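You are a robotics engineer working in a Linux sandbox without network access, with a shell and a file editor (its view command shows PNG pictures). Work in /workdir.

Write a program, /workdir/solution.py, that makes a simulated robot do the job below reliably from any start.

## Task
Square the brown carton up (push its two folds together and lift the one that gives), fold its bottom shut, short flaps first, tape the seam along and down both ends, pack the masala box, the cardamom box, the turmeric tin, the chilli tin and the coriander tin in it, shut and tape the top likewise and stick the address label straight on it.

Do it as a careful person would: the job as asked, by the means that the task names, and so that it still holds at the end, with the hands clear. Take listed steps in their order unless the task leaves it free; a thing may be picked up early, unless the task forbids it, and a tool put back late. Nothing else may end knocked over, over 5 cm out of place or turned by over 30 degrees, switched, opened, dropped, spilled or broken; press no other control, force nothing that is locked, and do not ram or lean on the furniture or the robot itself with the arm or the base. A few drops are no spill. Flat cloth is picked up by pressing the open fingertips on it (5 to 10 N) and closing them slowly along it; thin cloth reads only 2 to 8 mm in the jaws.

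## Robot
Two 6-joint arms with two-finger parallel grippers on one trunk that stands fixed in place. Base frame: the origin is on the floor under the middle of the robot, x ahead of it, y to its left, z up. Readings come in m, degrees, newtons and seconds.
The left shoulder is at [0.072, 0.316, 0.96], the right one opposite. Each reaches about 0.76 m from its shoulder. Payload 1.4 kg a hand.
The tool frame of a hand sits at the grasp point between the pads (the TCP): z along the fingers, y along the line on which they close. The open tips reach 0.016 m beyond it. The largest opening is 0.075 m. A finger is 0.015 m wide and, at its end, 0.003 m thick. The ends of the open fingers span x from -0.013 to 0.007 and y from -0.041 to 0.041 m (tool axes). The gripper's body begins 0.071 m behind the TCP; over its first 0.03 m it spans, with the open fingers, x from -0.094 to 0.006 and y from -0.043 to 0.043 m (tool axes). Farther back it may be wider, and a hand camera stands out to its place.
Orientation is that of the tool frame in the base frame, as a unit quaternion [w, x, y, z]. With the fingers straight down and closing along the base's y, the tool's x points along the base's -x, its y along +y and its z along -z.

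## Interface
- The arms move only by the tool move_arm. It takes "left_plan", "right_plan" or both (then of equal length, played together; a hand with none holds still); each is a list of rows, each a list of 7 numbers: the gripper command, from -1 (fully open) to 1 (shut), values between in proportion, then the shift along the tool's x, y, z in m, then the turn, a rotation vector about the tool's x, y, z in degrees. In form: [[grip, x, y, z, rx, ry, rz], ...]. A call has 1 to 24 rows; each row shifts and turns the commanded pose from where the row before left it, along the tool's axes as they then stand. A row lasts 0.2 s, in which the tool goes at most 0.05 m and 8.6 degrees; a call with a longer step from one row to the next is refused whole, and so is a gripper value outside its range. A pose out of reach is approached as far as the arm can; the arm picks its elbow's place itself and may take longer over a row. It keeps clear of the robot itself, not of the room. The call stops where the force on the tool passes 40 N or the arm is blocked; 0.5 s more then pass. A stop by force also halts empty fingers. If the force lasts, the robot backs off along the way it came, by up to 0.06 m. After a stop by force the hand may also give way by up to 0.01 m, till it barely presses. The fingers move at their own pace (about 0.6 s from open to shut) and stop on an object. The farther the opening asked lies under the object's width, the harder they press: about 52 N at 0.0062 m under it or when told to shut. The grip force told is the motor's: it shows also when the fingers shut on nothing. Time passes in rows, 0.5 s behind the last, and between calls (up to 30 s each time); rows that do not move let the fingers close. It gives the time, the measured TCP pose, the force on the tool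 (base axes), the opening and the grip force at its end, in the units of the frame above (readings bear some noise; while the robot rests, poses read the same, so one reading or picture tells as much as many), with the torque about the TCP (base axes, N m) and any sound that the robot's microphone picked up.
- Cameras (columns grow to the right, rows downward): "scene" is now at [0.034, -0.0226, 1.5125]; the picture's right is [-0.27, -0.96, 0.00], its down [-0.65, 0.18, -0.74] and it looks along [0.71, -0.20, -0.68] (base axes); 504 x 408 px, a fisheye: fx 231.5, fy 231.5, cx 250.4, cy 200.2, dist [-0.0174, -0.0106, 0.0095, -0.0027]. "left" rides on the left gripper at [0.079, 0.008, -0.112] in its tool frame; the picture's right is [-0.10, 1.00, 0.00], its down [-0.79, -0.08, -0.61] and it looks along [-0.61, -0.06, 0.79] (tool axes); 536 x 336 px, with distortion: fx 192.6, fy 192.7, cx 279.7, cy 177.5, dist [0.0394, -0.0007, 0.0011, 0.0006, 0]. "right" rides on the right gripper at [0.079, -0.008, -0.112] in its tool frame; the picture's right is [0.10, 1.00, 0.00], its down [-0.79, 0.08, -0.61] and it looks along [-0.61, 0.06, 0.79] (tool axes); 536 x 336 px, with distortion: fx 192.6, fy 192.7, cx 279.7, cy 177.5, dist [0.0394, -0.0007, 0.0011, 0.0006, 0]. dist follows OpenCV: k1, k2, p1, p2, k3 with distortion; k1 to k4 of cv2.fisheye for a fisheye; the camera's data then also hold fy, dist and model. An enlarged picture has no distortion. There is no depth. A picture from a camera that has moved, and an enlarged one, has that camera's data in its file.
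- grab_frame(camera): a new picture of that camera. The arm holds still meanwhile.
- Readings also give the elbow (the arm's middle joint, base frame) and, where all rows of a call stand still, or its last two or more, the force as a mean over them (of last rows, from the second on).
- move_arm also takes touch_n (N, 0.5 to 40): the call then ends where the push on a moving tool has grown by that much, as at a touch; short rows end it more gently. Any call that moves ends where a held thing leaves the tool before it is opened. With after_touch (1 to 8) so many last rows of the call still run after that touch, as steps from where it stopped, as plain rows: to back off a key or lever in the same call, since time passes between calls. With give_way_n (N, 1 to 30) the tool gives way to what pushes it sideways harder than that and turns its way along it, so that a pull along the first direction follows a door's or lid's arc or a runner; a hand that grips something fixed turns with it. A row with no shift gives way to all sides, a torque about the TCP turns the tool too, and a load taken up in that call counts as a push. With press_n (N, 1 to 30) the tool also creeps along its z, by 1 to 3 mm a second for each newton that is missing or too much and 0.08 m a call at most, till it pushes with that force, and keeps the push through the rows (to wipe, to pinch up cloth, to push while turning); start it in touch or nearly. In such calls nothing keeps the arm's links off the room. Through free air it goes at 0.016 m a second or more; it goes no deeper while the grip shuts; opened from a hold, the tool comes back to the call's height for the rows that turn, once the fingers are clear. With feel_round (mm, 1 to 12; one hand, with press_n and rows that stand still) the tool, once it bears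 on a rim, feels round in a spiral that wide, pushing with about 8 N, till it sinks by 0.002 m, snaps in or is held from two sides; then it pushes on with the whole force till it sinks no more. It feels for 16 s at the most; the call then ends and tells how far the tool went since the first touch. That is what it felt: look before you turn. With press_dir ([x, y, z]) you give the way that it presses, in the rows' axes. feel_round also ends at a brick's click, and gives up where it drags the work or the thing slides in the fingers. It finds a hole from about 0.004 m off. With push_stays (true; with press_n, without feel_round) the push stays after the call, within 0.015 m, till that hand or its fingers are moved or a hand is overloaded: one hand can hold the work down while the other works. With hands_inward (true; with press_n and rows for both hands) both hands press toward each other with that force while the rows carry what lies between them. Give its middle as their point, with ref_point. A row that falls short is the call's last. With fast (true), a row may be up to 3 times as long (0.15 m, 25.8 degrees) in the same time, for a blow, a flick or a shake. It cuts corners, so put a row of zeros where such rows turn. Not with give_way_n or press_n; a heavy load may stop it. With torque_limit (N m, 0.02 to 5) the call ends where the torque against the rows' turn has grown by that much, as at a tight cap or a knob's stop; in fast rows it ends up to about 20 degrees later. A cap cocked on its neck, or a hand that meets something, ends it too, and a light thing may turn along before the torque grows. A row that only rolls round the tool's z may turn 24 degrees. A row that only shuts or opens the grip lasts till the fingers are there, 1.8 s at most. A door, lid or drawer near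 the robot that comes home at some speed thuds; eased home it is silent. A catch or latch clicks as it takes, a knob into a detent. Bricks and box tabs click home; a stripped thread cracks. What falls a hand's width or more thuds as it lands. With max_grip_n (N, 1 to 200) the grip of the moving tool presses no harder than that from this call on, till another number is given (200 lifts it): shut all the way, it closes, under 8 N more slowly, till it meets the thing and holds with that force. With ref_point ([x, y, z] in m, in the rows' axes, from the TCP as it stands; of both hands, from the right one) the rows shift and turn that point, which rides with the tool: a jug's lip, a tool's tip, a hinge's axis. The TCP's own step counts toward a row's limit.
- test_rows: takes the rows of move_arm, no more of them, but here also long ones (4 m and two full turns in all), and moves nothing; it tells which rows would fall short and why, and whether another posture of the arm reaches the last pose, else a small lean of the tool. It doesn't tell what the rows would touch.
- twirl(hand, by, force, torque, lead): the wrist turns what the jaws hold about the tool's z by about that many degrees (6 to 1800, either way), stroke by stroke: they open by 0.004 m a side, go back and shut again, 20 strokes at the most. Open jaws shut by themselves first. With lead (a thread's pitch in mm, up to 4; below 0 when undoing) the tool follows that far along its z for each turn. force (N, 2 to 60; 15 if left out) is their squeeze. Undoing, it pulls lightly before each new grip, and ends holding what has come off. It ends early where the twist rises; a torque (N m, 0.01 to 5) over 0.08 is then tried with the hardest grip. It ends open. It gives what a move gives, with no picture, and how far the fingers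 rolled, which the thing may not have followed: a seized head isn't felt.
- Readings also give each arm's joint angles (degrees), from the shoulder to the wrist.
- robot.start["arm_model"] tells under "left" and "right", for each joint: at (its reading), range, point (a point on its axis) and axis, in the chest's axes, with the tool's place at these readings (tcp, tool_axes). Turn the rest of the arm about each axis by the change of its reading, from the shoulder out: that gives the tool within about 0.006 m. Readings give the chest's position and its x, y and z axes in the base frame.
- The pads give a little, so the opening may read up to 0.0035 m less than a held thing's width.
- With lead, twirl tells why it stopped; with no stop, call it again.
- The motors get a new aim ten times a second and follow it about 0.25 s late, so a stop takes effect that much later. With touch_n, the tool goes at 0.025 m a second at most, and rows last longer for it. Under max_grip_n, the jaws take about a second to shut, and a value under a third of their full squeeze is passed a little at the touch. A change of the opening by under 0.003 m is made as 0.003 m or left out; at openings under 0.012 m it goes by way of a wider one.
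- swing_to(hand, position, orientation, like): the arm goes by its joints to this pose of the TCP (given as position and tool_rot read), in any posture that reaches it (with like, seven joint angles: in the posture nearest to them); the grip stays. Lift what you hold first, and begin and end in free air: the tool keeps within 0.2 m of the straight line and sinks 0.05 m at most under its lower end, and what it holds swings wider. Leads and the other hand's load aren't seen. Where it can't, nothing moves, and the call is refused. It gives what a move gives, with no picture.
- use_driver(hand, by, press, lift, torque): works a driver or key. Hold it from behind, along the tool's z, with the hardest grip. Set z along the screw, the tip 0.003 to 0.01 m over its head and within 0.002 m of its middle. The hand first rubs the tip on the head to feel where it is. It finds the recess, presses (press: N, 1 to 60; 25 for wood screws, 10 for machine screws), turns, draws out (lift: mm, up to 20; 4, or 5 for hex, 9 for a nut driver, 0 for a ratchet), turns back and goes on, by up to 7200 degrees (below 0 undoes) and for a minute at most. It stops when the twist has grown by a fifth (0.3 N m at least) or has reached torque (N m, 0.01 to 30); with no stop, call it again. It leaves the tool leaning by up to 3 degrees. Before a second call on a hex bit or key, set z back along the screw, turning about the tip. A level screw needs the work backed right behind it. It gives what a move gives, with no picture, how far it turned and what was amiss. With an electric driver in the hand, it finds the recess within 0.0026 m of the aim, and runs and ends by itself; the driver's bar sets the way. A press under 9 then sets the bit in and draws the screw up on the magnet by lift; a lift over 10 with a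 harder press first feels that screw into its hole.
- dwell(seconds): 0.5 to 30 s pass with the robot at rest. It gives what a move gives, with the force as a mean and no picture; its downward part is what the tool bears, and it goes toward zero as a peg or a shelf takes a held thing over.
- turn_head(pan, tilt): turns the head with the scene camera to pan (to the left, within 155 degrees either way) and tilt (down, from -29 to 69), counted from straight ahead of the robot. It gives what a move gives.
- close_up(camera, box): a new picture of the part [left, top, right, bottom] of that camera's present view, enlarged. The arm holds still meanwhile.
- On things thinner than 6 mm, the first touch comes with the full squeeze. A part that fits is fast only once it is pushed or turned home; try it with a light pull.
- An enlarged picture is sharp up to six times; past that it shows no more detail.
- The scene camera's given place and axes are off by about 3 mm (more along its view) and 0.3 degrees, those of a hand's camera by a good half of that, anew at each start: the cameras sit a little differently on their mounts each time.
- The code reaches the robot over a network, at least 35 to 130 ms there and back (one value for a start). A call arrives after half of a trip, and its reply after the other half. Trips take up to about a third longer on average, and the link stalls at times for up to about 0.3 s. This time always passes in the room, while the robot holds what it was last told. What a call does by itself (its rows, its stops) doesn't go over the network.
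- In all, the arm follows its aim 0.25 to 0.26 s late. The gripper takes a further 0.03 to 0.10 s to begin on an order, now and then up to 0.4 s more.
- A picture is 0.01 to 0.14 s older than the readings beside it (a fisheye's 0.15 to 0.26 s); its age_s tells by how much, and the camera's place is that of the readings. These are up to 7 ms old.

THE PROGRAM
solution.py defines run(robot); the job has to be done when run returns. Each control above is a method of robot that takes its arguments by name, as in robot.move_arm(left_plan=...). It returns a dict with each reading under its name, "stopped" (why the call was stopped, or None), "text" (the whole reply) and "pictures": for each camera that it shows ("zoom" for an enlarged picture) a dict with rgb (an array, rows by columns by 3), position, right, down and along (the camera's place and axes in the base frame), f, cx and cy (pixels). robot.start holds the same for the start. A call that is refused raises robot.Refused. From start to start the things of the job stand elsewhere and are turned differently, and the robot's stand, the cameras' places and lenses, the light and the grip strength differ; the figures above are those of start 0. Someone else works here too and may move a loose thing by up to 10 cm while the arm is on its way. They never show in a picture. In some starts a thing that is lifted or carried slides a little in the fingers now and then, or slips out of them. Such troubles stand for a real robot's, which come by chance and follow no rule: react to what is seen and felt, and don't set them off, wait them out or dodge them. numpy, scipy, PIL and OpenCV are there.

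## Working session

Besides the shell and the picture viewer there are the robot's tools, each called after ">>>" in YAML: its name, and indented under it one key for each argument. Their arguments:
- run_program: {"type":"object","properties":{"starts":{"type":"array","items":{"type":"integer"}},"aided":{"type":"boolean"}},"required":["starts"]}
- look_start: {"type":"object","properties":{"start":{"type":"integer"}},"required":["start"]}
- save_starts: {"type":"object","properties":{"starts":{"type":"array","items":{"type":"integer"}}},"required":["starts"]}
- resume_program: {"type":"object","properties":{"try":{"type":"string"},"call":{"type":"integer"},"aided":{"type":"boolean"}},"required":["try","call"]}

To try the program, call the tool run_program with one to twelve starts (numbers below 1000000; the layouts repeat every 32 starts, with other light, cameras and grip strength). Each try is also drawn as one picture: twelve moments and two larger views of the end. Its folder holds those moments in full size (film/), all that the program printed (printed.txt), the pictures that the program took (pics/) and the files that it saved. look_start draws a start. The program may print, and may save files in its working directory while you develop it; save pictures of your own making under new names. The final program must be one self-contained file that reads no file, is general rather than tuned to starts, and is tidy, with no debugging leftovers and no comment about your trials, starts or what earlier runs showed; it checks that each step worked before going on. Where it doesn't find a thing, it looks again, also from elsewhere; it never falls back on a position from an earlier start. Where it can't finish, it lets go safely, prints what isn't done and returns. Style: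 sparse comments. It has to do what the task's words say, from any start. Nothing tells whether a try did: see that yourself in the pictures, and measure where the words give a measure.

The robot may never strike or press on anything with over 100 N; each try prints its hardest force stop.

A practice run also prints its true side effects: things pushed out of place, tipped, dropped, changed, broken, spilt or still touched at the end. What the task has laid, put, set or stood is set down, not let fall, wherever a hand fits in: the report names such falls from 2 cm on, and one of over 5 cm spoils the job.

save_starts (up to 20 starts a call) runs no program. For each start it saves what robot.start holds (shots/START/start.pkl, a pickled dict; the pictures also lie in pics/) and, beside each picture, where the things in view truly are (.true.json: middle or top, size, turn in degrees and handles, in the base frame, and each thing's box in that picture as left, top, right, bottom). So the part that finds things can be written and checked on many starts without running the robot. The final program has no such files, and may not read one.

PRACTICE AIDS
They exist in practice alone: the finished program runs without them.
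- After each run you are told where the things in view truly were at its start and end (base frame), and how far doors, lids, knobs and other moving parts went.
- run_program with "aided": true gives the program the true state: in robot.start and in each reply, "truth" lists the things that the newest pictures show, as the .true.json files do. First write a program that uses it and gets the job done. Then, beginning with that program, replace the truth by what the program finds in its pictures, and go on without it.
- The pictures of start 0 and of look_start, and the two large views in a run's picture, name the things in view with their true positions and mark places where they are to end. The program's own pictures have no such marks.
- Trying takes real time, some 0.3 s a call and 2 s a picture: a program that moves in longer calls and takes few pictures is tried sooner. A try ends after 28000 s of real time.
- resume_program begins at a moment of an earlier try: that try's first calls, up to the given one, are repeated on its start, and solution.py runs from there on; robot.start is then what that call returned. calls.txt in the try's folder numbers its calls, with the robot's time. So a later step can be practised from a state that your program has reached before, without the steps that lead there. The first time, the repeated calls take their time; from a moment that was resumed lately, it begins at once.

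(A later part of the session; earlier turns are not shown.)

View /tmp/m.png

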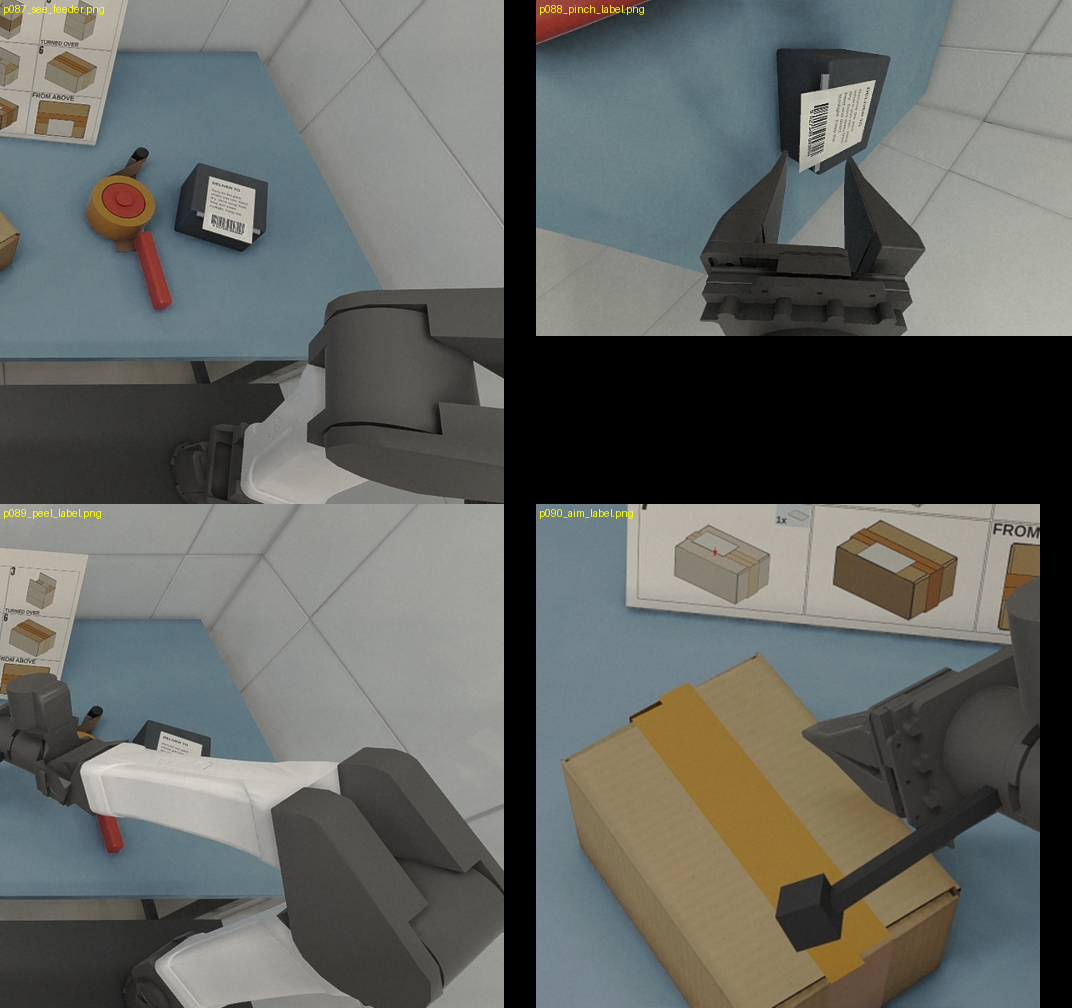

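View /tmp/m2.png

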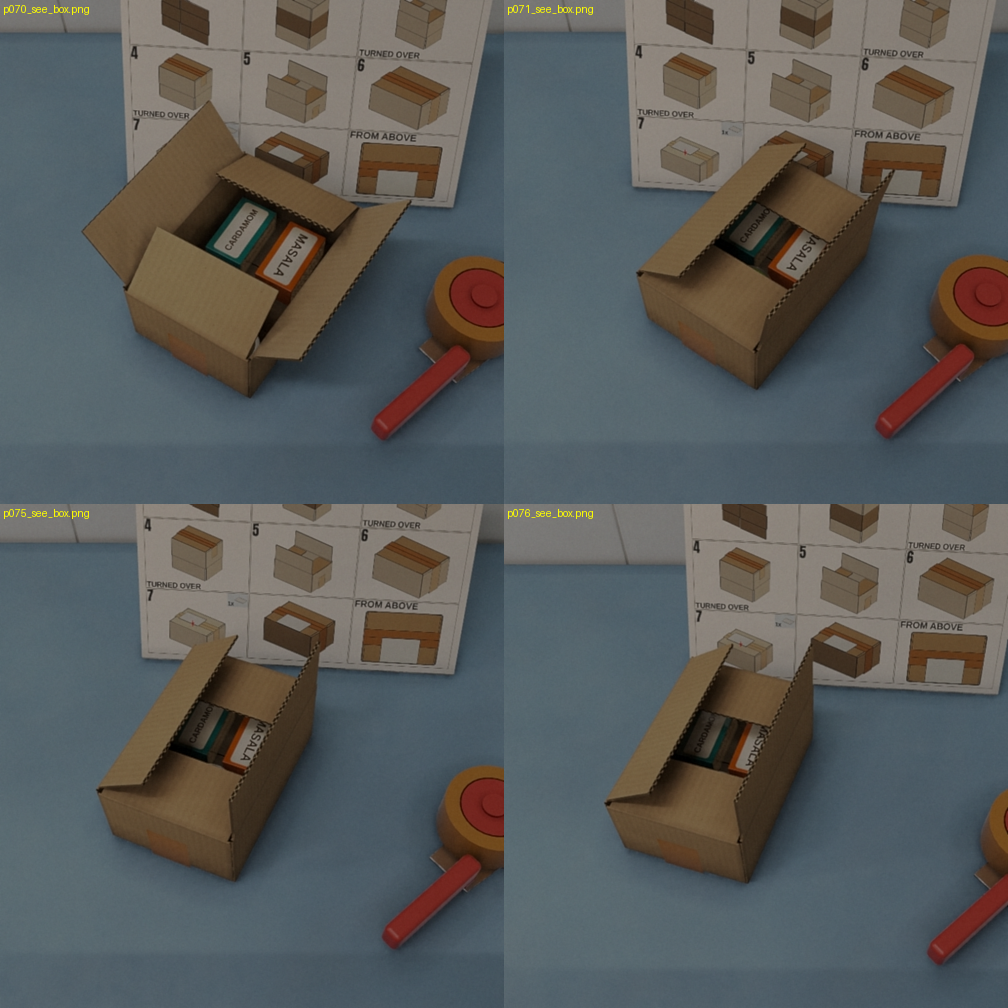

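```bash
cd /workdir/dev; grep -n "^class Folder" job.py; sed -n '/^class Folder/,/def roll_over/p' job.py | head -420
```

```text
816:class Folder(Gunner):
class Folder(Gunner):
    """Stands the carton up, folds its flaps and turns it over."""

    def see_box(self, rim, flaps, near=None, span=45):
        near = vec(*self.box.c[:2], self.box.yaw) if near is None else np.array(near)
        for _ in range(2):
            pose = self.search('the carton', ((near[:2] + (0.04, 0), 75), (near[:2], 115)),
                               lambda pic: find_box(pic.ignore(self.whole, self.drawings), near, rim, flaps, span))
            if np.linalg.norm(pose[:2] - near[:2]) < 0.07:
                break
            near[:2] = pose[:2]
        self.note_box(pose, rim)

    def restore(self, flaps):
        """Finds the carton after an upset and, if it has been shoved, brings it back."""
        self.see_box(self.box.c[2], flaps, (*self.box.c[:2], BENCH[2]), 90)
        if abs(self.flaps[2:]).max() < 12:
            self.true_tube(flaps, 2)
        else:
            self.into_reach()

    def on_box(self, step, *args):
        self.persist(step, *args, review=lambda: self.restore(self.flaps))

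    def box_at(self, pose, within, degrees):
        return np.linalg.norm(self.box.c[:2] - pose[:2]) < within and abs(wrap(self.box.yaw - pose[2], 180)) < degrees

    def note_box(self, pose, rim):
        self.box, self.shear, self.flaps = Box(*pose[:3], rim), pose[3], pose[4:]
        self.blocks['carton'] = self.box.block(FLAP * sincos(min(abs(self.flaps)))[1], 0.01 - 2 * FLAP * sincos(np.clip(min(self.flaps), -42, 0))[0])
        err(self, 'box', pose)  #D

    def stands(self):
        """Tells whether the tube stands; if not, it notes where it lies."""
        def find(pic):
            score = carton_score(pic.ignore(self.whole, self.drawings)) * pic.free
            standing, lying = find_box(pic, vec(*BENCH), UPSIDE_RIM, (0, 0, 0, 0), 90), find_tube(pic, self.tube)
            worth = [-np.inf if standing is None else pic.total(score, box_shape(standing, UPSIDE_RIM)),
                     -np.inf if lying is None else pic.total(score, tube_shape(lying))]
            print('stands', np.round(worth), standing if worth[0] > worth[1] else lying)  #D
            return None if max(worth) < 0 else (worth[0] > worth[1], standing, lying)

        stands, standing, lying = self.search('the carton', WIDE_LOOKS, find)
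        if stands:
            self.note_box(standing, UPSIDE_RIM)
        else:
            self.see_tube(lying)
        return stands

    def take_flap(self, edge, yaw, pitch):
        R, hold, lying = self.R, flap_hold(yaw, pitch), pitch < 60
        g = edge + 0.014 * (yawed(yaw) @ X if lying else -Z)
        self.travel({R: (g - (0.055 if lying else 0.08) * hold[:, 2], hold, opening(0.05))})
        self.settle(R, within=0.003)
        self.go(R, g + 0.008 * lying * Z, step=0.012)
        self.move({R: [(g + h * lying * pitch / 22 * Z, hold, grip) for h, grip in ((0.013, 0.4), (0.019, 0.9), (0.021, 1))]}, max_grip_n=200, rest=2)
        st(self, 'flap', R), tr(self, 'now', 'brown carton'), print('pitch', pitch)  #D
        if not 0.0008 < R.gap < 0.008:
            raise Upset('the flap was missed')
        return g

    def stand_up(self, edge, yaw, end):
        """Takes the lying carton by the edge of its upper flap and raises it till it hangs over end."""
        def room(pitch):
            hold = flap_hold(yaw, pitch)
            return self.room(self.R, self.R.chain.ik(edge + 0.008 * Z - 0.03 * hold[:, 2], hold)[0], 0.05, ignore=('carton',))[0]

        low = next((a for a in range(22, 40, 3) if room(a) > 0.014), 40)
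        g = self.take_flap(edge, yaw, low)
        top = max(g[2] + 0.07, end[2] + 0.04)
        steps = ((0.1, g[2] + 0.013 + low / 1000, low + 2), (0.35, (g[2] + 2 * top) / 3, max(low + 2, 32)), (0.6, top, 48), (0.85, top, 68), (1, end[2] + 0.012, 88))
        self.move({self.R: [(lifted(g + (end - g) * s, z), flap_hold(yaw + (-25 - yaw) * s, pitch)) for s, z, pitch in steps]}, step=0.016, turn=5)
        st(self, 'hung', self.R), tr(self, 'now', 'brown carton')  #D

    def set_down(self, edge, yaw):
        """Sets the hanging carton down with the held flap's edge there, facing yaw."""
        R, hold = self.R, flap_hold(yaw, 88)
        self.go(R, edge + 0.012 * Z, hold, step=0.016, turn=6)
        self.settle(R, within=0.004)
        self.go(R, edge - 0.016 * Z, step=0.008, touch_n=22, strict=False)
        st(self, 'set', R), tr(self, 'now', 'brown carton')  #D
        self.go(R, grip=opening(0.04))
        self.blocks['carton'] = Box(*BENCH, edge[2]).block(0, 0.01)
        self.go(R, R.cp - 0.075 * hold[:, 2])
        self.rest()

    def raise_tube(self):
        s, c = sincos(self.tube[3])
        edge = vec(*self.tube[:2], TABLE + 0.002) + yawed(self.tube[2]) @ vec(-HEIGHT / 2 - FLAP, 0.085 - WIDTH * c, WIDTH * s)
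        goal = Box(*BENCH, UPSIDE_RIM)
        self.stand_up(edge, self.tube[2], vec(0.44, 0.01, UPSIDE_RIM + FLAP))
        self.set_down(goal.at(-0.01, -WIDTH / 2, FLAP), heading(-goal.n))

    def stand_tube(self):
        self.see_tube(self.tube)
        for _ in range(4):
            if self.tube[3] < 65:
                self.square()
            self.attempt(self.raise_tube)
            if self.stands():
                return
        raise Failed('the carton could not be stood up')

    def fetch_box(self):
        """Carries the standing carton back to its place by one of its flaps."""
        def flaps(box, shear):
            across = yawed(-shear) @ box.n
            return [(box.at(h=FLAP) + s * half, heading(s * out)) for s in (1, -1)
                    for half, out in ((across * WIDTH / 2, box.n), (box.t * LENGTH / 2, np.cross(Z, across)))]

        def lean(edge, yaw):
            Q = self.R.leant(edge, flap_hold(yaw, 88), 1)
            return np.linalg.norm(turn_between(Q, flap_hold(yaw, 88))) + 90 * (self.R.margin(edge, Q) < 0)

        now, goal = flaps(self.box, self.shear), flaps(Box(*BENCH, self.box.c[2]), self.shear)
        ways = [(a, b) for i, a in enumerate(now) for b in goal[i % 2::2] if i % 2 == 0 or max(self.flaps[:2]) < 12]
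        start, end = min(ways, key=lambda w: lean(*w[0]) + lean(*w[1]) + abs(wrap(w[0][1] - w[1][1])) / 30)
        print('fetch', mm(start[0]), round(start[1]), round(end[1]), round(lean(*start)), round(lean(*end)))  #D
        if lean(*start) + lean(*end) > 35:
            raise Failed('the carton is out of reach')
        grip = self.take_flap(*start, 88)
        self.move({self.R: [(grip + 0.026 * Z,), ((grip + end[0]) / 2 + 0.019 * Z, flap_hold(start[1] + wrap(end[1] - start[1]) / 2, 88))]}, step=0.016, turn=6)
        self.set_down(*end)

    def shear_back(self):
        """Holds both long flaps, carries the tube to its place and bends it a little past square."""
        L, R = self.L, self.R
        rim, past = self.box.c[2], np.clip(0.9 * self.shear + 9 * np.sign(self.shear), -35, 35) * (abs(self.shear) > 2.5)
        now, goal = vec(*self.box.c[:2], self.box.yaw, self.shear), vec(*BENCH, -past)

        def holds(pose, back=0.0, gap=0.0):
            box = Box(*pose[:3], rim + FLAP - 0.016)
            half = (WIDTH / 2 + 0.001) * yawed(-pose[3]) @ box.n
            hands = {L: (box.c + half, tool(-Z - 0.6 * box.t - 0.1 * box.n, box.t)), R: (box.c - half, flap_hold(box.yaw - 270, 95))}
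            return {a: (p - back * Q[:, 2], Q, opening(gap)) for a, (p, Q) in hands.items()}

        self.travel(holds(now, 0.072, 0.052))
        self.settle(L, R, within=0.003)
        self.play(holds(now, 0, 0.052), step=0.014)
        self.play(holds(now), max_grip_n=200)
        st(self, 'both'), tr(self, 'now', 'brown carton')  #D
        if not all(0.0008 < a.gap < 0.008 for a in (L, R)):
            raise Upset('a flap was missed')
        self.play(*(holds(now + (goal - now) * s) for s in (0.25, 0.5, 0.75, 1)), step=0.012, turn=4, rest=3)
        st(self, 'bent'), tr(self, 'now', 'brown carton')  #D
        self.play(holds((*BENCH, 0)), step=0.012, rest=1)
        self.play(holds((*BENCH, 0), 0, 0.035))
        self.blocks['carton'] = Box(*BENCH, rim).block(FLAP, 0.01)
        self.play(holds((*BENCH, 0), 0.072, 0.035))

    def true_tube(self, flaps, slack=1):
        """A little shear may stay: the short flaps take it out as they go in."""
        for k in range(6):
            if abs(self.shear) < 3.5 * slack + 3 * k and self.box_at(BENCH, 0.02 * slack, 6 * slack):
                return
            self.attempt(self.shear_back if self.box_at(BENCH, 0.07, 28) else self.fetch_box)
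            self.see_box(self.box.c[2], flaps, BENCH, 90)
        if abs(self.shear) > 20 or not self.box_at(BENCH, 0.04 * slack, 12 * slack):
            raise Failed('the carton does not stay square and in its place')

    def crease(self, k):
        """Pinches a flap and tips it in. A mere push would shear the empty tube flat or slide it away."""
        box, side, arm = self.box, (-1) ** k, self.R if k < 2 else self.L
        wall = Box(*box.at(side * LENGTH / 2)[:2], box.yaw - self.shear, UPSIDE_RIM)

        def hold(angle, back=0.0, gap=0.0):
            s, c = sincos(angle)
            along = c * Z - s * side * (wall.t if k < 2 else box.n)
            if k < 2:
                p, Q = wall.at(0, 0.005) + 0.062 * along, tool(np.interp(angle, (0, 55), (0.95, 0.7)) * wall.n - along, -wall.n)
            else:
                p, Q = box.at(0.088, side * WIDTH / 2) + 0.058 * along, tool(-box.t - 0.33 * along, -along)
            return p - 0.004 * Z - back * Q[:, 2], Q, opening(gap)

        self.travel({arm: hold(self.flaps[k], 0.09, 0.052)})
        self.settle(arm, within=0.003)
        self.go(arm, *hold(self.flaps[k], 0, 0.052), step=0.014)
        self.go(arm, grip=1, max_grip_n=200)
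        if not 0.0008 < arm.gap < 0.008:
            raise Upset('a flap was missed')
        self.move({arm: [hold(a) for a in np.linspace(self.flaps[k], 57, 5)[1:]]}, turn=5, rest=1)
        st(self, 'crease', arm), tr(self, 'now', 'brown carton')  #D
        self.move({arm: [hold(42), hold(30)]}, turn=5)
        tr(self, 'now', 'brown carton')  #D
        self.go(arm, *hold(28, 0, 0.035))
        tr(self, 'now', 'brown carton')  #D
        self.go(arm, *hold(25, 0.09, 0.035))
        tr(self, 'now', 'brown carton')  #D

    def creased(self, k, flaps, tries):
        self.flaps[k] = 0
        for _ in range(tries):
            self.attempt(self.crease, k)
            self.see_box(UPSIDE_RIM, flaps)
            if self.flaps[k] > 12:
                return True
            self.restore(flaps)

    def crease_flaps(self):
        self.true_tube((0, 0, 0, 0), 3)
        if not (self.creased(0, (20, 0, 0, 0), 3) and self.creased(1, (20, 20, 0, 0), 3)):
            raise Failed('the short flaps do not fold')
        self.true_tube((20, 20, 0, 0))

    def flap_pose(self, arm, short, angle, face=1, force=0.0):
        """The shut fingertips on the flap of that arm's side, from outside (face 1) or from inside."""
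        t, n = self.box.t, self.box.n
        inward = -arm.side * (t if short else n)
        aside = np.interp(angle, (0, 45), (0, 0.035)) * (arm.side > 0 and self.box.c[2] == RIM)
        hinge = self.box.c - (inward * LENGTH / 2 + 0.012 * n if short else inward * WIDTH / 2 + aside * t)
        if short and arm.side > 0:
            R = tool(-Z + np.interp(angle, (30, 120), (0.7, 0.45)) * inward, t)
        elif short:
            R = tool(-Z + np.interp(angle, (-30, 0, 120), (0.95, 0.75, 0.45)) * n, -n)
        else:
            R = tool(-Z + (0.8 * inward - 0.7 * t if arm.side > 0 else 0.6 * inward - 0.1 * t), t)
        s, c = sincos(angle)
        along, normal = s * inward + c * Z, face * (s * Z - c * inward)
        tip = hinge + 0.054 * along + 0.006 * normal
        if face * angle < 0:
            tip = hinge + FLAP * along - 0.02 * Z - 0.006 * face * inward
        return fingertip(arm, tip, arm.leant(tip - 0.016 * R[:, 2], R, 2), -force * normal)

    def bar_pose(self, h):
        """The slanted back of the right fingers level over both short flaps."""
        R = rot(self.box.t, -5) @ tool(-Z - 0.79 * self.box.t, -self.box.t)
        return self.box.at(-0.058, -0.027, h) - R @ vec(-0.005, 0, 0.016), R, 1

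    def reach_flaps(self, arms, short, angle, face=1):
        goal = {a: self.flap_pose(a, short, angle, face) for a in arms}
        over = {a: lifted(p, self.box.c[2] + 0.125) for a, (p, R, _) in goal.items()}
        self.travel({a: (over[a], a.leant(over[a], goal[a][1]), 1) for a in arms})
        self.settle(*arms, within=0.006)
        self.move({a: [goal[a]] for a in arms}, step=0.02)
        st(self, 'reached', *arms)  #D
        self.settle(*arms, within=0.005)

    def sweep(self, arms, short, start, end, face=1, force=0.0):
        angles = np.linspace(start, end, 2 + int(abs(end - start) / 15))[1:]
        self.move({a: [self.flap_pose(a, short, k, face, force) for k in angles] for a in arms}, step=0.016, rest=int(force > 0))

    def rise(self, *arms):
        self.move({a: [(p := lifted(a.cp, self.box.c[2] + 0.125), a.leant(p, a.cR))] for a in arms})

    def fold_short(self):
        arms, start = (self.L, self.R), np.clip(min(self.flaps[:2]) - 22, -65, 3)
        self.reach_flaps(arms, True, start)
        self.sweep(arms, True, start, 125, force=2)
        tr(self, 'now', 'brown carton'), print('short', [self.box.local(a.tip).round(3) for a in arms])  #D
        self.sweep(arms, True, 125, 50)
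        self.rise(*arms)
        tr(self, 'now', 'brown carton')  #D

    def press_home(self, *arms):
        """A finger that has missed its flap meets nothing at the rim."""
        self.sweep(arms, False, 75, 93, force=10)
        st(self, 'shut'), tr(self, 'now', 'brown carton')  #D
        if not all(a.p[2] - a.cp[2] > 0.007 for a in arms):
            self.sweep(arms, False, 93, 35)
            self.rise(*arms)
            raise Upset('a long flap has not gone home')

    def press_long(self):
        """Presses both long flaps home and lets them spring back."""
        arms = (self.L, self.R)
        self.press_home(*arms)
        self.sweep(arms, False, 93, 35)
        self.rise(*arms)
        self.blocks['carton'] = self.box.block(0.055, 0.01)
        self.rest()
        self.see_box(self.box.c[2], (90, 90, 50, 50))

    def nip(self, end):
        """Squeezes a short flap flat against the inside of its wall, so that it springs back level."""
        R, Q = self.R, tool(-Z + 0.35 * self.box.n, -self.box.n)

        def straddle(h, gap=0.075, off=0.026):
            p = self.box.at(end * (LENGTH / 2 + 0.002 + off - gap / 2), -0.005, h) - 0.016 * Q[:, 2]
            return p, R.leant(p, Q, 3), opening(gap)

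        self.travel({R: straddle(0.11)})
        self.go(R, *straddle(0.055))
        self.settle(R, within=0.003)
        for way in ((-0.014,), (-0.028, 0.066, 0.013), (-0.042, 0.06, 0.002)):
            self.go(R, *straddle(*way), step=0.012)
            st(self, 'astride', R)  #D
            if np.linalg.norm((R.p - R.cp) * (1, 1, 2)) > 0.03:
                self.go(R, *straddle(0.11), step=0.012)
                raise Upset('the fingers have caught on the rim')
        self.move({R: [straddle(-0.042, gap, 0) for gap in (0.045, 0.03, 0.018, 0.012)]}, max_grip_n=200, rest=2, strict=False)
        self.go(R, grip=opening(0.005), rest=2, strict=False)
        doubled = R.gap > 0.0062
        st(self, 'nip', R), print('squeeze', R.squeeze), tr(self, 'now', 'brown carton')  #D
        self.move({R: [straddle(-0.04, 0.03, 0), straddle(-0.03, 0.05, 0.004), straddle(0.01), straddle(0.11)]}, step=0.02)
        tr(self, 'now', 'brown carton')  #D
        if not doubled:
            raise Upset('a short flap was missed')

    def fold_long(self):
        arms, start = (self.L, self.R), min(*self.flaps[2:], 30) - 22
        self.reach_flaps(arms, False, start)
        self.sweep(arms, False, start, 75, force=3)
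        tr(self, 'now', 'brown carton'), print('long', [self.box.local(a.tip).round(3) for a in arms])  #D
        self.press_long()

    def tuck_short(self, flaps, mend):
        """Folds the short flaps in. If a finger misses, the other one shoves the carton."""
        for _ in range(4):
            before = vec(*self.box.c[:2], self.box.yaw)
            self.attempt(self.fold_short)
            self.see_box(self.box.c[2], flaps)
            if self.box_at(before, 0.02, 10) and self.flaps[0] > -8 and self.flaps[1] > 20:
                return
            print('AGAIN moved')  #D
            mend()
        raise Failed('the short flaps do not fold')

    def shut_short(self):
        """The short flaps have to lie level, or they jam the long ones."""
        self.tuck_short((50, 50, 0, 0), lambda: self.true_tube((50, 50, 0, 0), 1.5))
        for end in (-1, 1):
            self.on_box(self.nip, end)
            self.on_box(self.rest)
            self.see_box(UPSIDE_RIM, (90, 90, 0, 0))
        self.true_tube((90, 90, 0, 0), 1.4)

    def shut_bottom(self):
        if not self.creased(2, (90, 90, 0, 0), 2):
            self.shut_short()
            self.creased(2, (90, 90, 0, 0), 2)
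        if self.flaps[2] < 12 or not self.creased(3, (90, 90, 25, 0), 4):
            raise Failed('the long flaps do not fold')
        self.on_box(self.fold_long)

    def into_reach(self):
        self.place_box((*BENCH[:2], 148), 0.06, 8)

    def shut_top(self):
        self.into_reach()
        self.tuck_short((15, 15, *self.flaps[2:]), self.into_reach)
        self.flaps[:2] = 65
        self.on_box(self.fold_long_over)

    def raise_long(self, end):
        """Pushes the spread long flaps upright, both at once: one alone would slide the carton away."""
        arms, start = (self.L, self.R), np.clip(min(self.flaps[2:]) - 20, -65, end)
        self.reach_flaps(arms, False, start)
        self.sweep(arms, False, start, 10, force=3)
        st(self, 'raised'), tr(self, 'now', 'brown carton')  #D
        self.sweep(arms, False, 10, end)
        self.rise(self.R)

    def fold_long_over(self):
        """The goods stop the short flaps, so the right hand holds them down while the far flap goes over them."""
        if -20 < self.flaps[2] <= 30:
            self.spread_long()
            self.rest()
            self.see_box(RIM, (65, 65, -38, -38))
        self.into_reach()
        if self.flaps[2] > 30:
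            return self.fold_long()
        L, R, box = self.L, self.R, self.box
        start = -18
        self.raise_long(start)
        self.travel({R: self.bar_pose(0.1)})
        self.move({R: [self.bar_pose(0.05)]})
        self.settle(R)
        self.move({R: [self.bar_pose(-0.013)]}, step=0.012, rest=1)
        tr(self, 'now', 'brown carton')  #D
        self.sweep((L,), False, start, 54, force=3)
        st(self, 'long'), tr(self, 'now', 'brown carton')  #D
        self.move({R: [self.bar_pose(0.055)]}, step=0.025)
        self.move({R: [self.bar_pose(0.085), self.bar_pose(0.12)], L: [self.flap_pose(L, False, a, 1, 3) for a in (62, 75)]}, step=0.02)
        self.press_home(L)
        self.blocks['carton'] = box.block(0.07, 0.01)
        self.reach_flaps((R,), False, start)
        self.sweep((R,), False, start, 75, force=3)
        self.press_long()

    def pinch_way(self, arm, tips, inward):
        """The best way to hold the shut fingers while their tip goes along these points on a wall."""
        ways = np.array([tool(-Z + k * inward + j * np.cross(Z, inward), yawed(a) @ X) for k in (0.5, 0.9) for j in (0, -0.7, 0.7) for a in range(0, 360, 30)])
        q, margin = zip(*(arm.chain.ik(tip - 0.016 * ways[:, :, 2], ways) for tip in tips))
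        room = np.minimum(self.room(arm, q[0], 0), self.room(arm, q[-1], 0, ignore=('carton',)))
        return ways[np.argmax(np.minimum(np.min(margin, axis=0), 20) + 1000 * np.minimum(room, 0.012))]

    def steer_box(self, goal, on_the_spot):
        """Slides the closed carton toward the goal between two fingertips. To turn it on the spot, they push near opposite corners."""
        now, rim = vec(*self.box.c[:2], self.box.yaw), self.box.c[2]
        by = vec(*(goal[:2] - now[:2]) * (not on_the_spot), np.clip(wrap(goal[2] - now[2], 180), -65, 65))
        across = 90 if on_the_spot else 90 * round((80 - now[2] - by[2] / 2) / 90)
        across += 180 * (sincos(now[2] + by[2] / 2 + across + 30)[0] < 0)
        half, lever, squeeze = (WIDTH if across % 180 else LENGTH) / 2, 0.075 * np.sign(by[2]) * on_the_spot, 0.6 if on_the_spot else 8

        def out(arm, s):
            return arm.side * yawed(now[2] + s * by[2] + across) @ X

        def tip(arm, s, off=0.0):
            return lifted(now + s * by, rim - 0.03) + (half + 0.003 + off) * out(arm, s) + lever * np.cross(Z, out(arm, s))

        hands = {a: self.pinch_way(a, [tip(a, 0, 0.02), tip(a, 0.5), tip(a, 1, 0.03)], -out(a, 0.5)) for a in (self.L, self.R)}

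        def pinch(s, off=0.0, force=0.0):
            return {a: fingertip(a, tip(a, s, off), R, -force * out(a, s)) for a, R in hands.items()}

        self.travel(pinch(0, 0.035))
        self.settle(self.L, self.R, within=0.004)
        self.play(pinch(0, 0, squeeze), step=0.012)
        st(self, 'pinch'), tr(self, 'brown carton')  #D
        self.play(*(pinch(s, 0, squeeze) for s in np.linspace(0, 1, 6)[1:]), step=0.012, rest=1)
        st(self, 'steered'), tr(self, 'brown carton')  #D
        self.play(pinch(1, 0.035), step=0.018)
        self.note_box(vec(*(now + by), 0, *self.flaps), rim)

    def place_box(self, goal, within, degrees, suits=lambda: True):
        for _ in range(6):
            if self.box_at(goal, within, degrees) and suits():
                return
            flaps = self.flaps
            self.attempt(self.steer_box, np.array(goal), self.box_at(goal, min(within, 0.03), 90) and suits())
```

```bash
cd /workdir; ./lg2 151 169 '== shut_top' 40 | cut -c1-200; ls runs/151_start169/*.png | tail -12 | xargs -n1 basename | tr '\n' ' '; grep -n "gun" runs/151_start169/log.txt | cut -c1-170 | head -70
```

```text
== shut_top @694 t=1567 cpu=135
fallen [ 0.443 -0.186 0. 0. 180. 0. ] [0.82 0.27 0.26] 3022
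flip gun (180, -180, 0) [ 0.44 -0.2 -40. ]
fallen [ 0.44 -0.188 -2.1 -9.4 181.5 0. ] [1. 0.46 0.13] 3496
fallen hover 0,2,4
 gun r t1586 316,-165,767 e 1,1,0 F -1,0,1 gap 22.0
 hanging r t1595 585,-167,1028 e -8,0,-15 F 6,2,-1 gap 22.0
 T: red tape gun 610,-162,903/36/102
 [t=1610.8] heard: thud
 [t=1610.8] STOP stopped in row 18 (right hand): the held thing left the tool
UPSET move_gun stopped in row 18 (right hand): the held thing left the tool; the commanded pose is now the measured one
fallen [ 0.737 -0.319 186. -22.95 -85.5 0. ] [-0.53 0.75 0.23] 1530
fallen [ 0.696 -0.353 150. -31. -90. 0. ] [-1.5 0.36 -0.43] 212
 pinch l t1639 476,83,822 e 15,20,-10 F 5,10,2 
 pinch r t1639 407,-68,833 e -21,-21,-13 F -12,-17,8 
 steered l t1642 447,204,822 e 27,22,-11 F 7,7,-1 
 steered r t1642 376,56,834 e -16,-26,-18 F -8,-15,4 
seen box [ 0.41 0.125 148.425 0. 90. 90. 54.625 41.25 ]
seen box 416,128 148,0,90,90,55,40 err 3,0 0.8 90
fallen [ 0.736 -0.319 186.25 -22.95 -86.25 0. ] [-0.51 0.73 0.22] 1525
fallen [ 0.737 -0.318 186.2 -22.95 -84.75 0. ] [-0.58 0.67 0.18] 521
FAILED tape_seam2 the tape gun is not to be seen
 T: bc 454,192/-33
p088_sight_held.png p089_see_box.png p090_see_box.png p091_see_box.png p092_see_gun.png p093_take_fallen_gun.png p094_see_gun.png p095_see_gun.png p096_see_box.png p097_see_gun.png p098_see_gun.png p099_stages.png 40:gun move [ 0.388 -0.279  2.875] [  0.375  -0.24  -45.   ] 0
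41:gun hover (array([ 6., -1.,  0.]), np.float64(-0.5))
42:   gun r t277 297,-303,766 e -3,-1,0 F -2,0,2 gap 21.7
45:== park_gun @131 t=295 cpu=30
122:gun hover (array([ 0., -1.,  0.]), np.float64(0.0))
123:   gun r t624 334,-218,768 e -2,1,1 F 0,-1,3 gap 21.7
148:AGAIN the tape gun is not in its place
151:seen gun [  0.362  -0.234 192.55   -3.6   186.      0.   ] err -3,1,2 -3,-1,-2 tilt 180 173
152:AGAIN the tape gun is not in its place
153:flip gun (0, -180, 0) [  0.44  -0.24 -40.  ]
155:UPSET move_gun the tape gun does not lie as it seemed
157:seen gun [  0.363  -0.235 190.8    -4.05  183.      0.   ] err -2,0,0 -3,-5,-6 tilt 180 175
158:AGAIN the tape gun is not in its place
159:flip gun (0, -180, 0) [  0.44  -0.24 -40.  ]
162:   gun r t776 491,-229,764 e 0,0,0 F -1,0,0 gap 22.9
164:   T: red tape gun 221,-262,902/-7/84
166:   T: red tape gun 358,-261,904/-1/88
168:   T: red tape gun 485,-282,915/-40/55
170:   T: red tape gun 437,-253,773/-42/6
171:AGAIN the tape gun is not in its place
172:gun move [  0.435  -0.249 318.975] [  0.375  -0.24  -45.   ] 0
173:gun hover (array([ 2., -3.,  0.]), np.float64(-0.1))
174:   gun r t823 358,-207,766 e 2,0,0 F -1,0,2 gap 21.7
183:gun hover (array([-0., -2., -0.]), np.float64(0.3))
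184:   gun r t886 329,-221,767 e 0,0,0 F 0,1,2 gap 21.7
362:flip gun (180, -180, 0) [  0.44  -0.2  -40.  ]
365:   gun r t1586 316,-165,767 e 1,1,0 F -1,0,1 gap 22.0
367:   T: red tape gun 610,-162,903/36/102
370:UPSET move_gun stopped in row 18 (right hand): the held thing left the tool; the commanded pose is now the measured one
381:FAILED tape_seam2 the tape gun is not to be seen
```

```bash
cd /workdir/dev; sed -n '/^class Gunner/,/^class Folder/p' job.py; grep -n "^GRIP\|^TAPE_GRIP\|^PARK\|^TAPING\|^def gun_" job.py
```

```text
class Gunner(Squarer):
    """Handles the tape gun with the right hand."""

    def gun_room(self, poses):
        """At 1 the gun lies well on the table and clear of everything."""
        balls = np.array([placed([GUN_BALLS[:, :3]], k)[0] for k in poses])
        spare = [np.min([(outside(balls, *k) - GUN_BALLS[:, 3]).min(1) for k in blocks], axis=0) for blocks in
                 (self.blocks['feeder'] + self.blocks['card'], Box(*BENCH, TABLE + HEIGHT).block(0) + self.blocks['carton'])]
        return np.min([spare[0] / 0.016, spare[1] / 0.035, (balls[:, 6:, 0].min(1) - self.edge) / 0.012], axis=0)

    def parking(self):
        """A place for the gun, clear of the carton, at which the hand can take it either way round."""
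        poses = np.array([(x, y, a) for x in np.arange(0.3, 0.5, 0.015) for y in np.arange(-0.3, -0.12, 0.015) for a in range(-75, -24, 5)])
        holds = [[np.array(v) for v in zip(*(gun_hold(k, grip, h) for k in poses))] for grip in (CARRY_GRIP, TAPE_GRIP) for h in (0, 0.065)]
        margin = np.min([self.R.margin(*hold) for hold in holds], axis=0)
        worth = np.minimum(margin / 6, self.gun_room(poses)).clip(None, 1.5) - np.linalg.norm(poses[:, :2] - (0.37, -0.24), axis=1)
        for k in np.argsort(-worth)[:60]:
            if worth[k] > 0.2 and self.ease(poses[k], (CARRY_GRIP, TAPE_GRIP)).min() > 0.9:
                print('parking', poses[k], worth[k].round(2))  #D
                return poses[k]
        raise Failed('there is no room for the tape gun')

    def take_gun(self, grip):
        R = self.R
        p, Rg = gun_hold(self.gun, grip)
        self.misses.append((p, Rg))
        self.travel({R: (p + 0.06 * Z, Rg, opening(0.056))})
        self.settle(R)
        pic = self.without_arms(self.glance(R), 0.002)
        seen = find_gun(pic, lambda q: True, [self.gun])
        off = None if seen is None else Rg.T @ (gun_hold(seen, grip)[0] - p)
        print('gun hover', seen is not None and ((1000 * off).round(), round(wrap(seen[2] - self.gun[2]), 1)))  #D
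        if off is None or np.linalg.norm(off) > 0.022 or abs(wrap(seen[2] - self.gun[2])) > 12:
            raise Upset('the tape gun has been moved')
        self.tint = pic.blue
        self.lift_gun(p + 0.7 * lifted(Rg @ off, 0), grip, 0.04)

    def take_fallen_gun(self, grip, force=200):
        R = self.R
        p, Rg = gun_hold(self.gun, grip)
        self.misses.append((p, Rg))
        self.travel({R: (p - 0.07 * Rg[:, 2], Rg, -1)})
        self.settle(R, within=0.003)
        views = [self.without_arms(self.glance(R), 0.002)]
        seen = find_fallen_gun(views, [self.gun])
        self.gun_views = views if seen is None and not self.gun_views else []
        if self.gun_views:
            raise Upset('the tape gun does not lie as it seemed')
        off = np.zeros(3) if seen is None else Rg.T @ (gun_hold(seen, grip)[0] - p)
        print('fallen hover', mm(off))  #D
        self.lift_gun(p + Rg @ (np.clip(off, -0.025, 0.025) * (0.6, 0.8, 0.3)), grip, 0.064, force)

    def lift_gun(self, p, grip, widest, force=200):
        R = self.R
        self.go(R, p, step=0.012, touch_n=28)
        self.go(R, grip=1, max_grip_n=force)
        st(self, 'gun', R)  #D
        if not 0.015 < R.gap < widest:
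            raise Upset('the tape gun was missed')
        del self.blocks['gun'], self.misses[:]
        self.hold_gun(grip)
        self.taping, R.put_back = grip is TAPE_GRIP, partial(self.lay_gun, self.gun)
        self.red = self.taping and gun_red(self.in_hand())
        self.go(R, p + 0.06 * Z, step=0.02)

    def in_hand(self):
        return self.without_arms(self.glance(self.R, self.tint), 0.002)

    def hold_gun(self, grip):
        self.grip, self.R.load = grip, np.c_[(GUN_BALLS[:, :3] - grip[0]) @ grip[1], GUN_BALLS[:, 3]]

    def gun_slid(self):
        """The hand's camera shows the gun as before, as long as the grip holds."""
        if self.taping:
            red = gun_red(pic := self.in_hand())
            print('same grip', round((red & self.red).sum() / (red | self.red).sum(), 2))  #D
            if (red & self.red).sum() < 0.7 * (red | self.red).sum():
                self.red = red
                self.hold_gun(find_grip(pic, self.R.p, self.R.R, self.grip))
                return True

    def on_gun(self, points):
        return self.R.p + (points - self.grip[0]) @ self.grip[1] @ self.R.R.T

    def lay_gun(self, pose):
        R = self.R
        self.gun_slid()
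        self.travel({R: gun_hold(pose, self.grip, 0.055)})
        if self.gun_slid():
            self.travel({R: gun_hold(pose, self.grip, 0.055)})
        self.settle(R, within=0.003)
        unsure = len(pose) > 3 or self.taping and self.grip is not TAPE_GRIP
        self.go(R, *gun_hold(pose, self.grip, -0.001 - 0.01 * unsure), step=0.01, rest=1, strict=False)
        st(self, 'laid', R)  #D
        self.leave_gun(pose)

    def leave_gun(self, pose):
        R = self.R
        R.let_go()
        self.note_gun(pose)
        if len(pose) > 3:
            return self.let_tip(pose)
        self.go(R, grip=opening(0.056))
        self.go(R, R.p + 0.07 * Z, step=0.025)

    def let_tip(self, pose):
        """The open hand sinks with the gun, so that the lower finger comes free."""
        R = self.R
        fall = (gun_hold(pose, self.grip)[0] - gun_hold(pose[:3], self.grip)[0])[2] * (abs(pose[4]) < 70)
        low = R.p - np.clip(self.rooms(R, R.q, 0.075)['table'][0] - 0.003, 0, max(fall, 0)) * Z
        self.move({R: [(None, None, opening(R.gap + 0.01)), (low, None, -1)]}, step=0.008, rest=2, strict=False)
        self.go(R, low - 0.07 * R.R[:, 2], step=0.012)

    def ease(self, pose, grips):
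        """How well each grip takes the gun there: at 1 it has all the reach and room that it needs, below 0 too little."""
        p, Q = (np.array(v) for v in zip(*(gun_hold(pose, grip, h) for h in (0, 0.06) for grip in grips)))
        q, margin = self.R.chain.ik(p, Q)
        ease = np.minimum(margin / 3, self.room(self.R, q, 0.056, ignore=('table', 'gun')) / 0.01 + 1).clip(None, 1)
        return (ease - 0.2 * self.missed(p, Q)).reshape(2, -1).min(0)

    def can_hold(self, holds):
        """Which of these poses the open hand can enter and rise from."""
        p, Q = map(np.array, zip(*holds))
        able = self.missed(p, Q) < 2
        for at in (p, p - 0.07 * Q[:, :, 2], p + 0.05 * Z):
            q, margin = self.R.chain.ik(at, Q)
            able &= margin > 2
            if able.any():
                able[able] = self.room(self.R, q[able], 0.075, ignore=('gun',)) > 0.001
        return able

    def set_gun_tilted(self, tilts):
        """Sets the fallen gun down with the first pitch and roll that the arm can give it."""
        grips = odd_grips()
        grips = [grips[k] for k in np.flatnonzero(self.can_hold(gun_hold(self.gun, g) for g in grips))]
        places = np.array([self.free_place(self.park[2] + a, 1) for a in sorted(range(-180, 180, 20), key=abs)])
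        places = places[np.argsort(-np.minimum(self.gun_room(places), 0.8), kind='stable')]
        for pose in (vec(*place, *tilt, 0) for tilt in tilts for place in places if grips):
            if (able := self.can_hold(gun_hold(pose, g) for g in grips)).any():
                print('tilt gun', len(grips), np.round(pose, 3), mm(grips[able.argmax()][0]), grips[able.argmax()][1][:, 2].round(2))  #D
                self.take_fallen_gun(grips[able.argmax()])
                self.lay_gun(pose)
                return True

    def overturn_gun(self):
        places = np.array([(x, y, a) for x in np.arange(0.32, 0.56, 0.04) for y in np.arange(-0.48, -0.14, 0.04) for a in range(-80, 81, 20)])
        places = sorted(places[self.gun_room(places) > 1], key=lambda k: np.linalg.norm((k - self.park - 0.08 * X) * (1, 1, 0.002)))
        for way in ((a, b, c) for c in (0, -20, 20) for b in (-180, -200, -160, -220, -140, -120) for a in (0, 180)):
            for place in places if self.can_hold([gun_hold(self.gun, end_grip(*way))])[0] else ():
                way_down = [gun_hold(reared(place, pitch), end_grip(way[0], 10 - 1.85 * pitch)) for pitch in range(60, -1, -15)]
                if self.can_hold(way_down).all():
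                    print('flip gun', way, place.round(3))  #D
                    self.flip_gun(*way, way_down, place)
                    return True

    def draw_gun(self):
        """Draws the gun nearer under a fingertip."""
        R, (p, G) = self.R, gun_frame(self.gun)
        start, by = p + lifted(G @ ROLL.mean(0), (ROLL @ G[2]).max() + 0.005), lifted(self.free_place(0, 0) - self.gun[:3], 0)

        def press(s, h=0.0, force=0.0):
            tip = start + s * by + h * Z
            return fingertip(R, tip, R.leant(tip + 0.05 * Z, down(heading(start - R.chain.base))), force * (0.5 * (s > 0) * unit(by) - Z))

        if np.linalg.norm(by) > 0.04 and R.margin(*press(0, 0.04)[:2]) > 0:
            self.travel({R: press(0, 0.04)})
            self.settle(R, within=0.004)
            deep = self.feel({R: press(0)}, -Z, 0.015)[R]
            self.move({R: [press(s, -deep, 12) for s in np.linspace(0, 1, 6)]}, step=0.014, rest=1)
            st(self, 'drawn', R)  #D
            self.go(R, *press(1, 0.05))
            return True

    def right_gun(self):
        """A gun on its edge tips the last of the way by itself. Failing all else, it is only brought nearer."""
        tilts = sorted(((pitch, roll) for pitch in (0, 12, 25) for roll in range(-60, 61, 15)), key=lambda t: 1.5 * t[0] + abs(t[1]))
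        if not (self.set_gun_tilted(tilts) or self.overturn_gun() or self.make_room() or self.draw_gun()
                or self.set_gun_tilted([(0, 180), (0, 90), (-18, -90)])):
            raise Failed('the tape gun has fallen out of reach')

    def flip_gun(self, turn, swing, skew, way_down, place):
        """The handle's end turns in a light grip till the gun hangs, and on as its nose is set down the other way."""
        R, pose = self.R, self.gun

        def lay():
            self.travel({R: (way_down[0][0] + 0.045 * Z, way_down[0][1])}, step=0.025, max_grip_n=200)
            st(self, 'swung', R), tr(self, 'red tape gun')  #D
            self.move({R: way_down}, step=0.012, rest=2, strict=False)
            st(self, 'flipped', R), tr(self, 'red tape gun')  #D
            self.leave_gun(place)

        self.take_fallen_gun(end_grip(turn, swing, skew), LIGHT_SQUEEZE)
        R.put_back = lay
        self.move({R: [gun_hold(reared(pose, pose[3] + (90 - pose[3]) * s, 180 + wrap(pose[4] - 180) * (1 - s)), end_grip(turn, swing - (90 + swing) * s), 0.02 * s)
                       for s in (0.25, 0.5, 0.75, 1)]}, step=0.015, rest=4)
        st(self, 'hanging', R), tr(self, 'red tape gun')  #D
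        self.hold_gun(min((end_grip(turn, b) for b in range(-150, -29, 5)), key=lambda grip: R.R[2] @ grip[1][0]))
        self.travel({R: (vec(0.35, -0.28, TABLE + 0.305), tool(-Z, np.cross(way_down[0][1][:, 1], -Z)))}, step=0.015, rest=3)
        self.go(R, max_grip_n=200, rest=2)
        st(self, 'hanging', R), tr(self, 'red tape gun')  #D
        self.hold_gun(end_grip(turn, -101))
        lay()

    def move_gun(self, goal):
        """Takes the gun to the goal or, if no grip does for both places, a part of the way."""
        if len(self.gun) > 3:
            return self.right_gun()
        here = self.ease(self.gun, GRIPS)
        for share in (1, 0.7, 0.4, 0):
            pose = goal if share == 1 else self.free_place(goal[2], share)
            if (able := np.minimum(here, self.ease(pose, GRIPS)) > 0.7).any():
                print('gun move', self.gun.round(3), pose.round(3), able.argmax())  #D
                self.take_gun(GRIPS[able.argmax()])
                return self.lay_gun(pose)
        if not self.draw_gun():
            self.gun = vec(*self.gun, 0, 0, 0)
            self.right_gun()

    def free_place(self, yaw, share):
        yaw = self.gun[2] + share * wrap(yaw - self.gun[2])
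        poses = np.array([(x, y, yaw) for x in np.arange(0.3, 0.5, 0.02) for y in np.arange(-0.4, -0.12, 0.02)])
        return poses[np.argmax(np.minimum(self.gun_room(poses), 1) - np.linalg.norm(poses[:, :2] - self.park[:2], axis=1))]

    def gun_at(self, goal, slack):
        self.persist(self.rest, self.R)
        try:
            self.see_gun()
        except Failed:
            self.gun_views = []
            self.make_room()
            self.see_gun()
        return len(self.gun) == 3 and np.linalg.norm(self.gun[:2] - goal[:2]) < 0.018 * slack and abs(wrap(self.gun[2] - goal[2])) < 8 * slack

    def bring_gun(self, goal, slack=1):
        if not self.gun_at(goal, slack):
            self.until(partial(self.gun_at, goal, slack), 'the tape gun is not in its place', self.move_gun, goal, tries=10)

    def park_gun(self):
        self.park = self.parking()
        self.bring_gun(self.park)


UPSIDE_RIM, RIM = TABLE + HEIGHT + FLAP, TABLE + HEIGHT + 0.002
CLAMP_FORCE = 10
WIDE_LOOKS = (((0.45, 0.04), 90), ((0.45, 0.04), 125))


def flap_hold(yaw, pitch):
    """The right hand on a flap that leads off toward yaw, pitched down."""
    F = yawed(yaw) @ rot(Y, pitch)
    z = F @ yawed(35) @ X
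    return tool(z, np.cross(z, F[:, 2]))


class Folder(Gunner):
527:TAPE_GRIP = (vec(-0.047, -0.0178, 0.027), rot(Y, -15) @ tool(-Z, X))
529:GRIPS = [(vec(x, -0.0178, 0.026), yawed(a) @ rot(Y, b) @ rot(X, c) @ down())
536:def gun_hold(pose, grip, h=0.0):
1369:TAPING = ((0.435, 0.008, 152.0), (0.43, 0.0, 147.0), (0.423, -0.008, 142.0))
```

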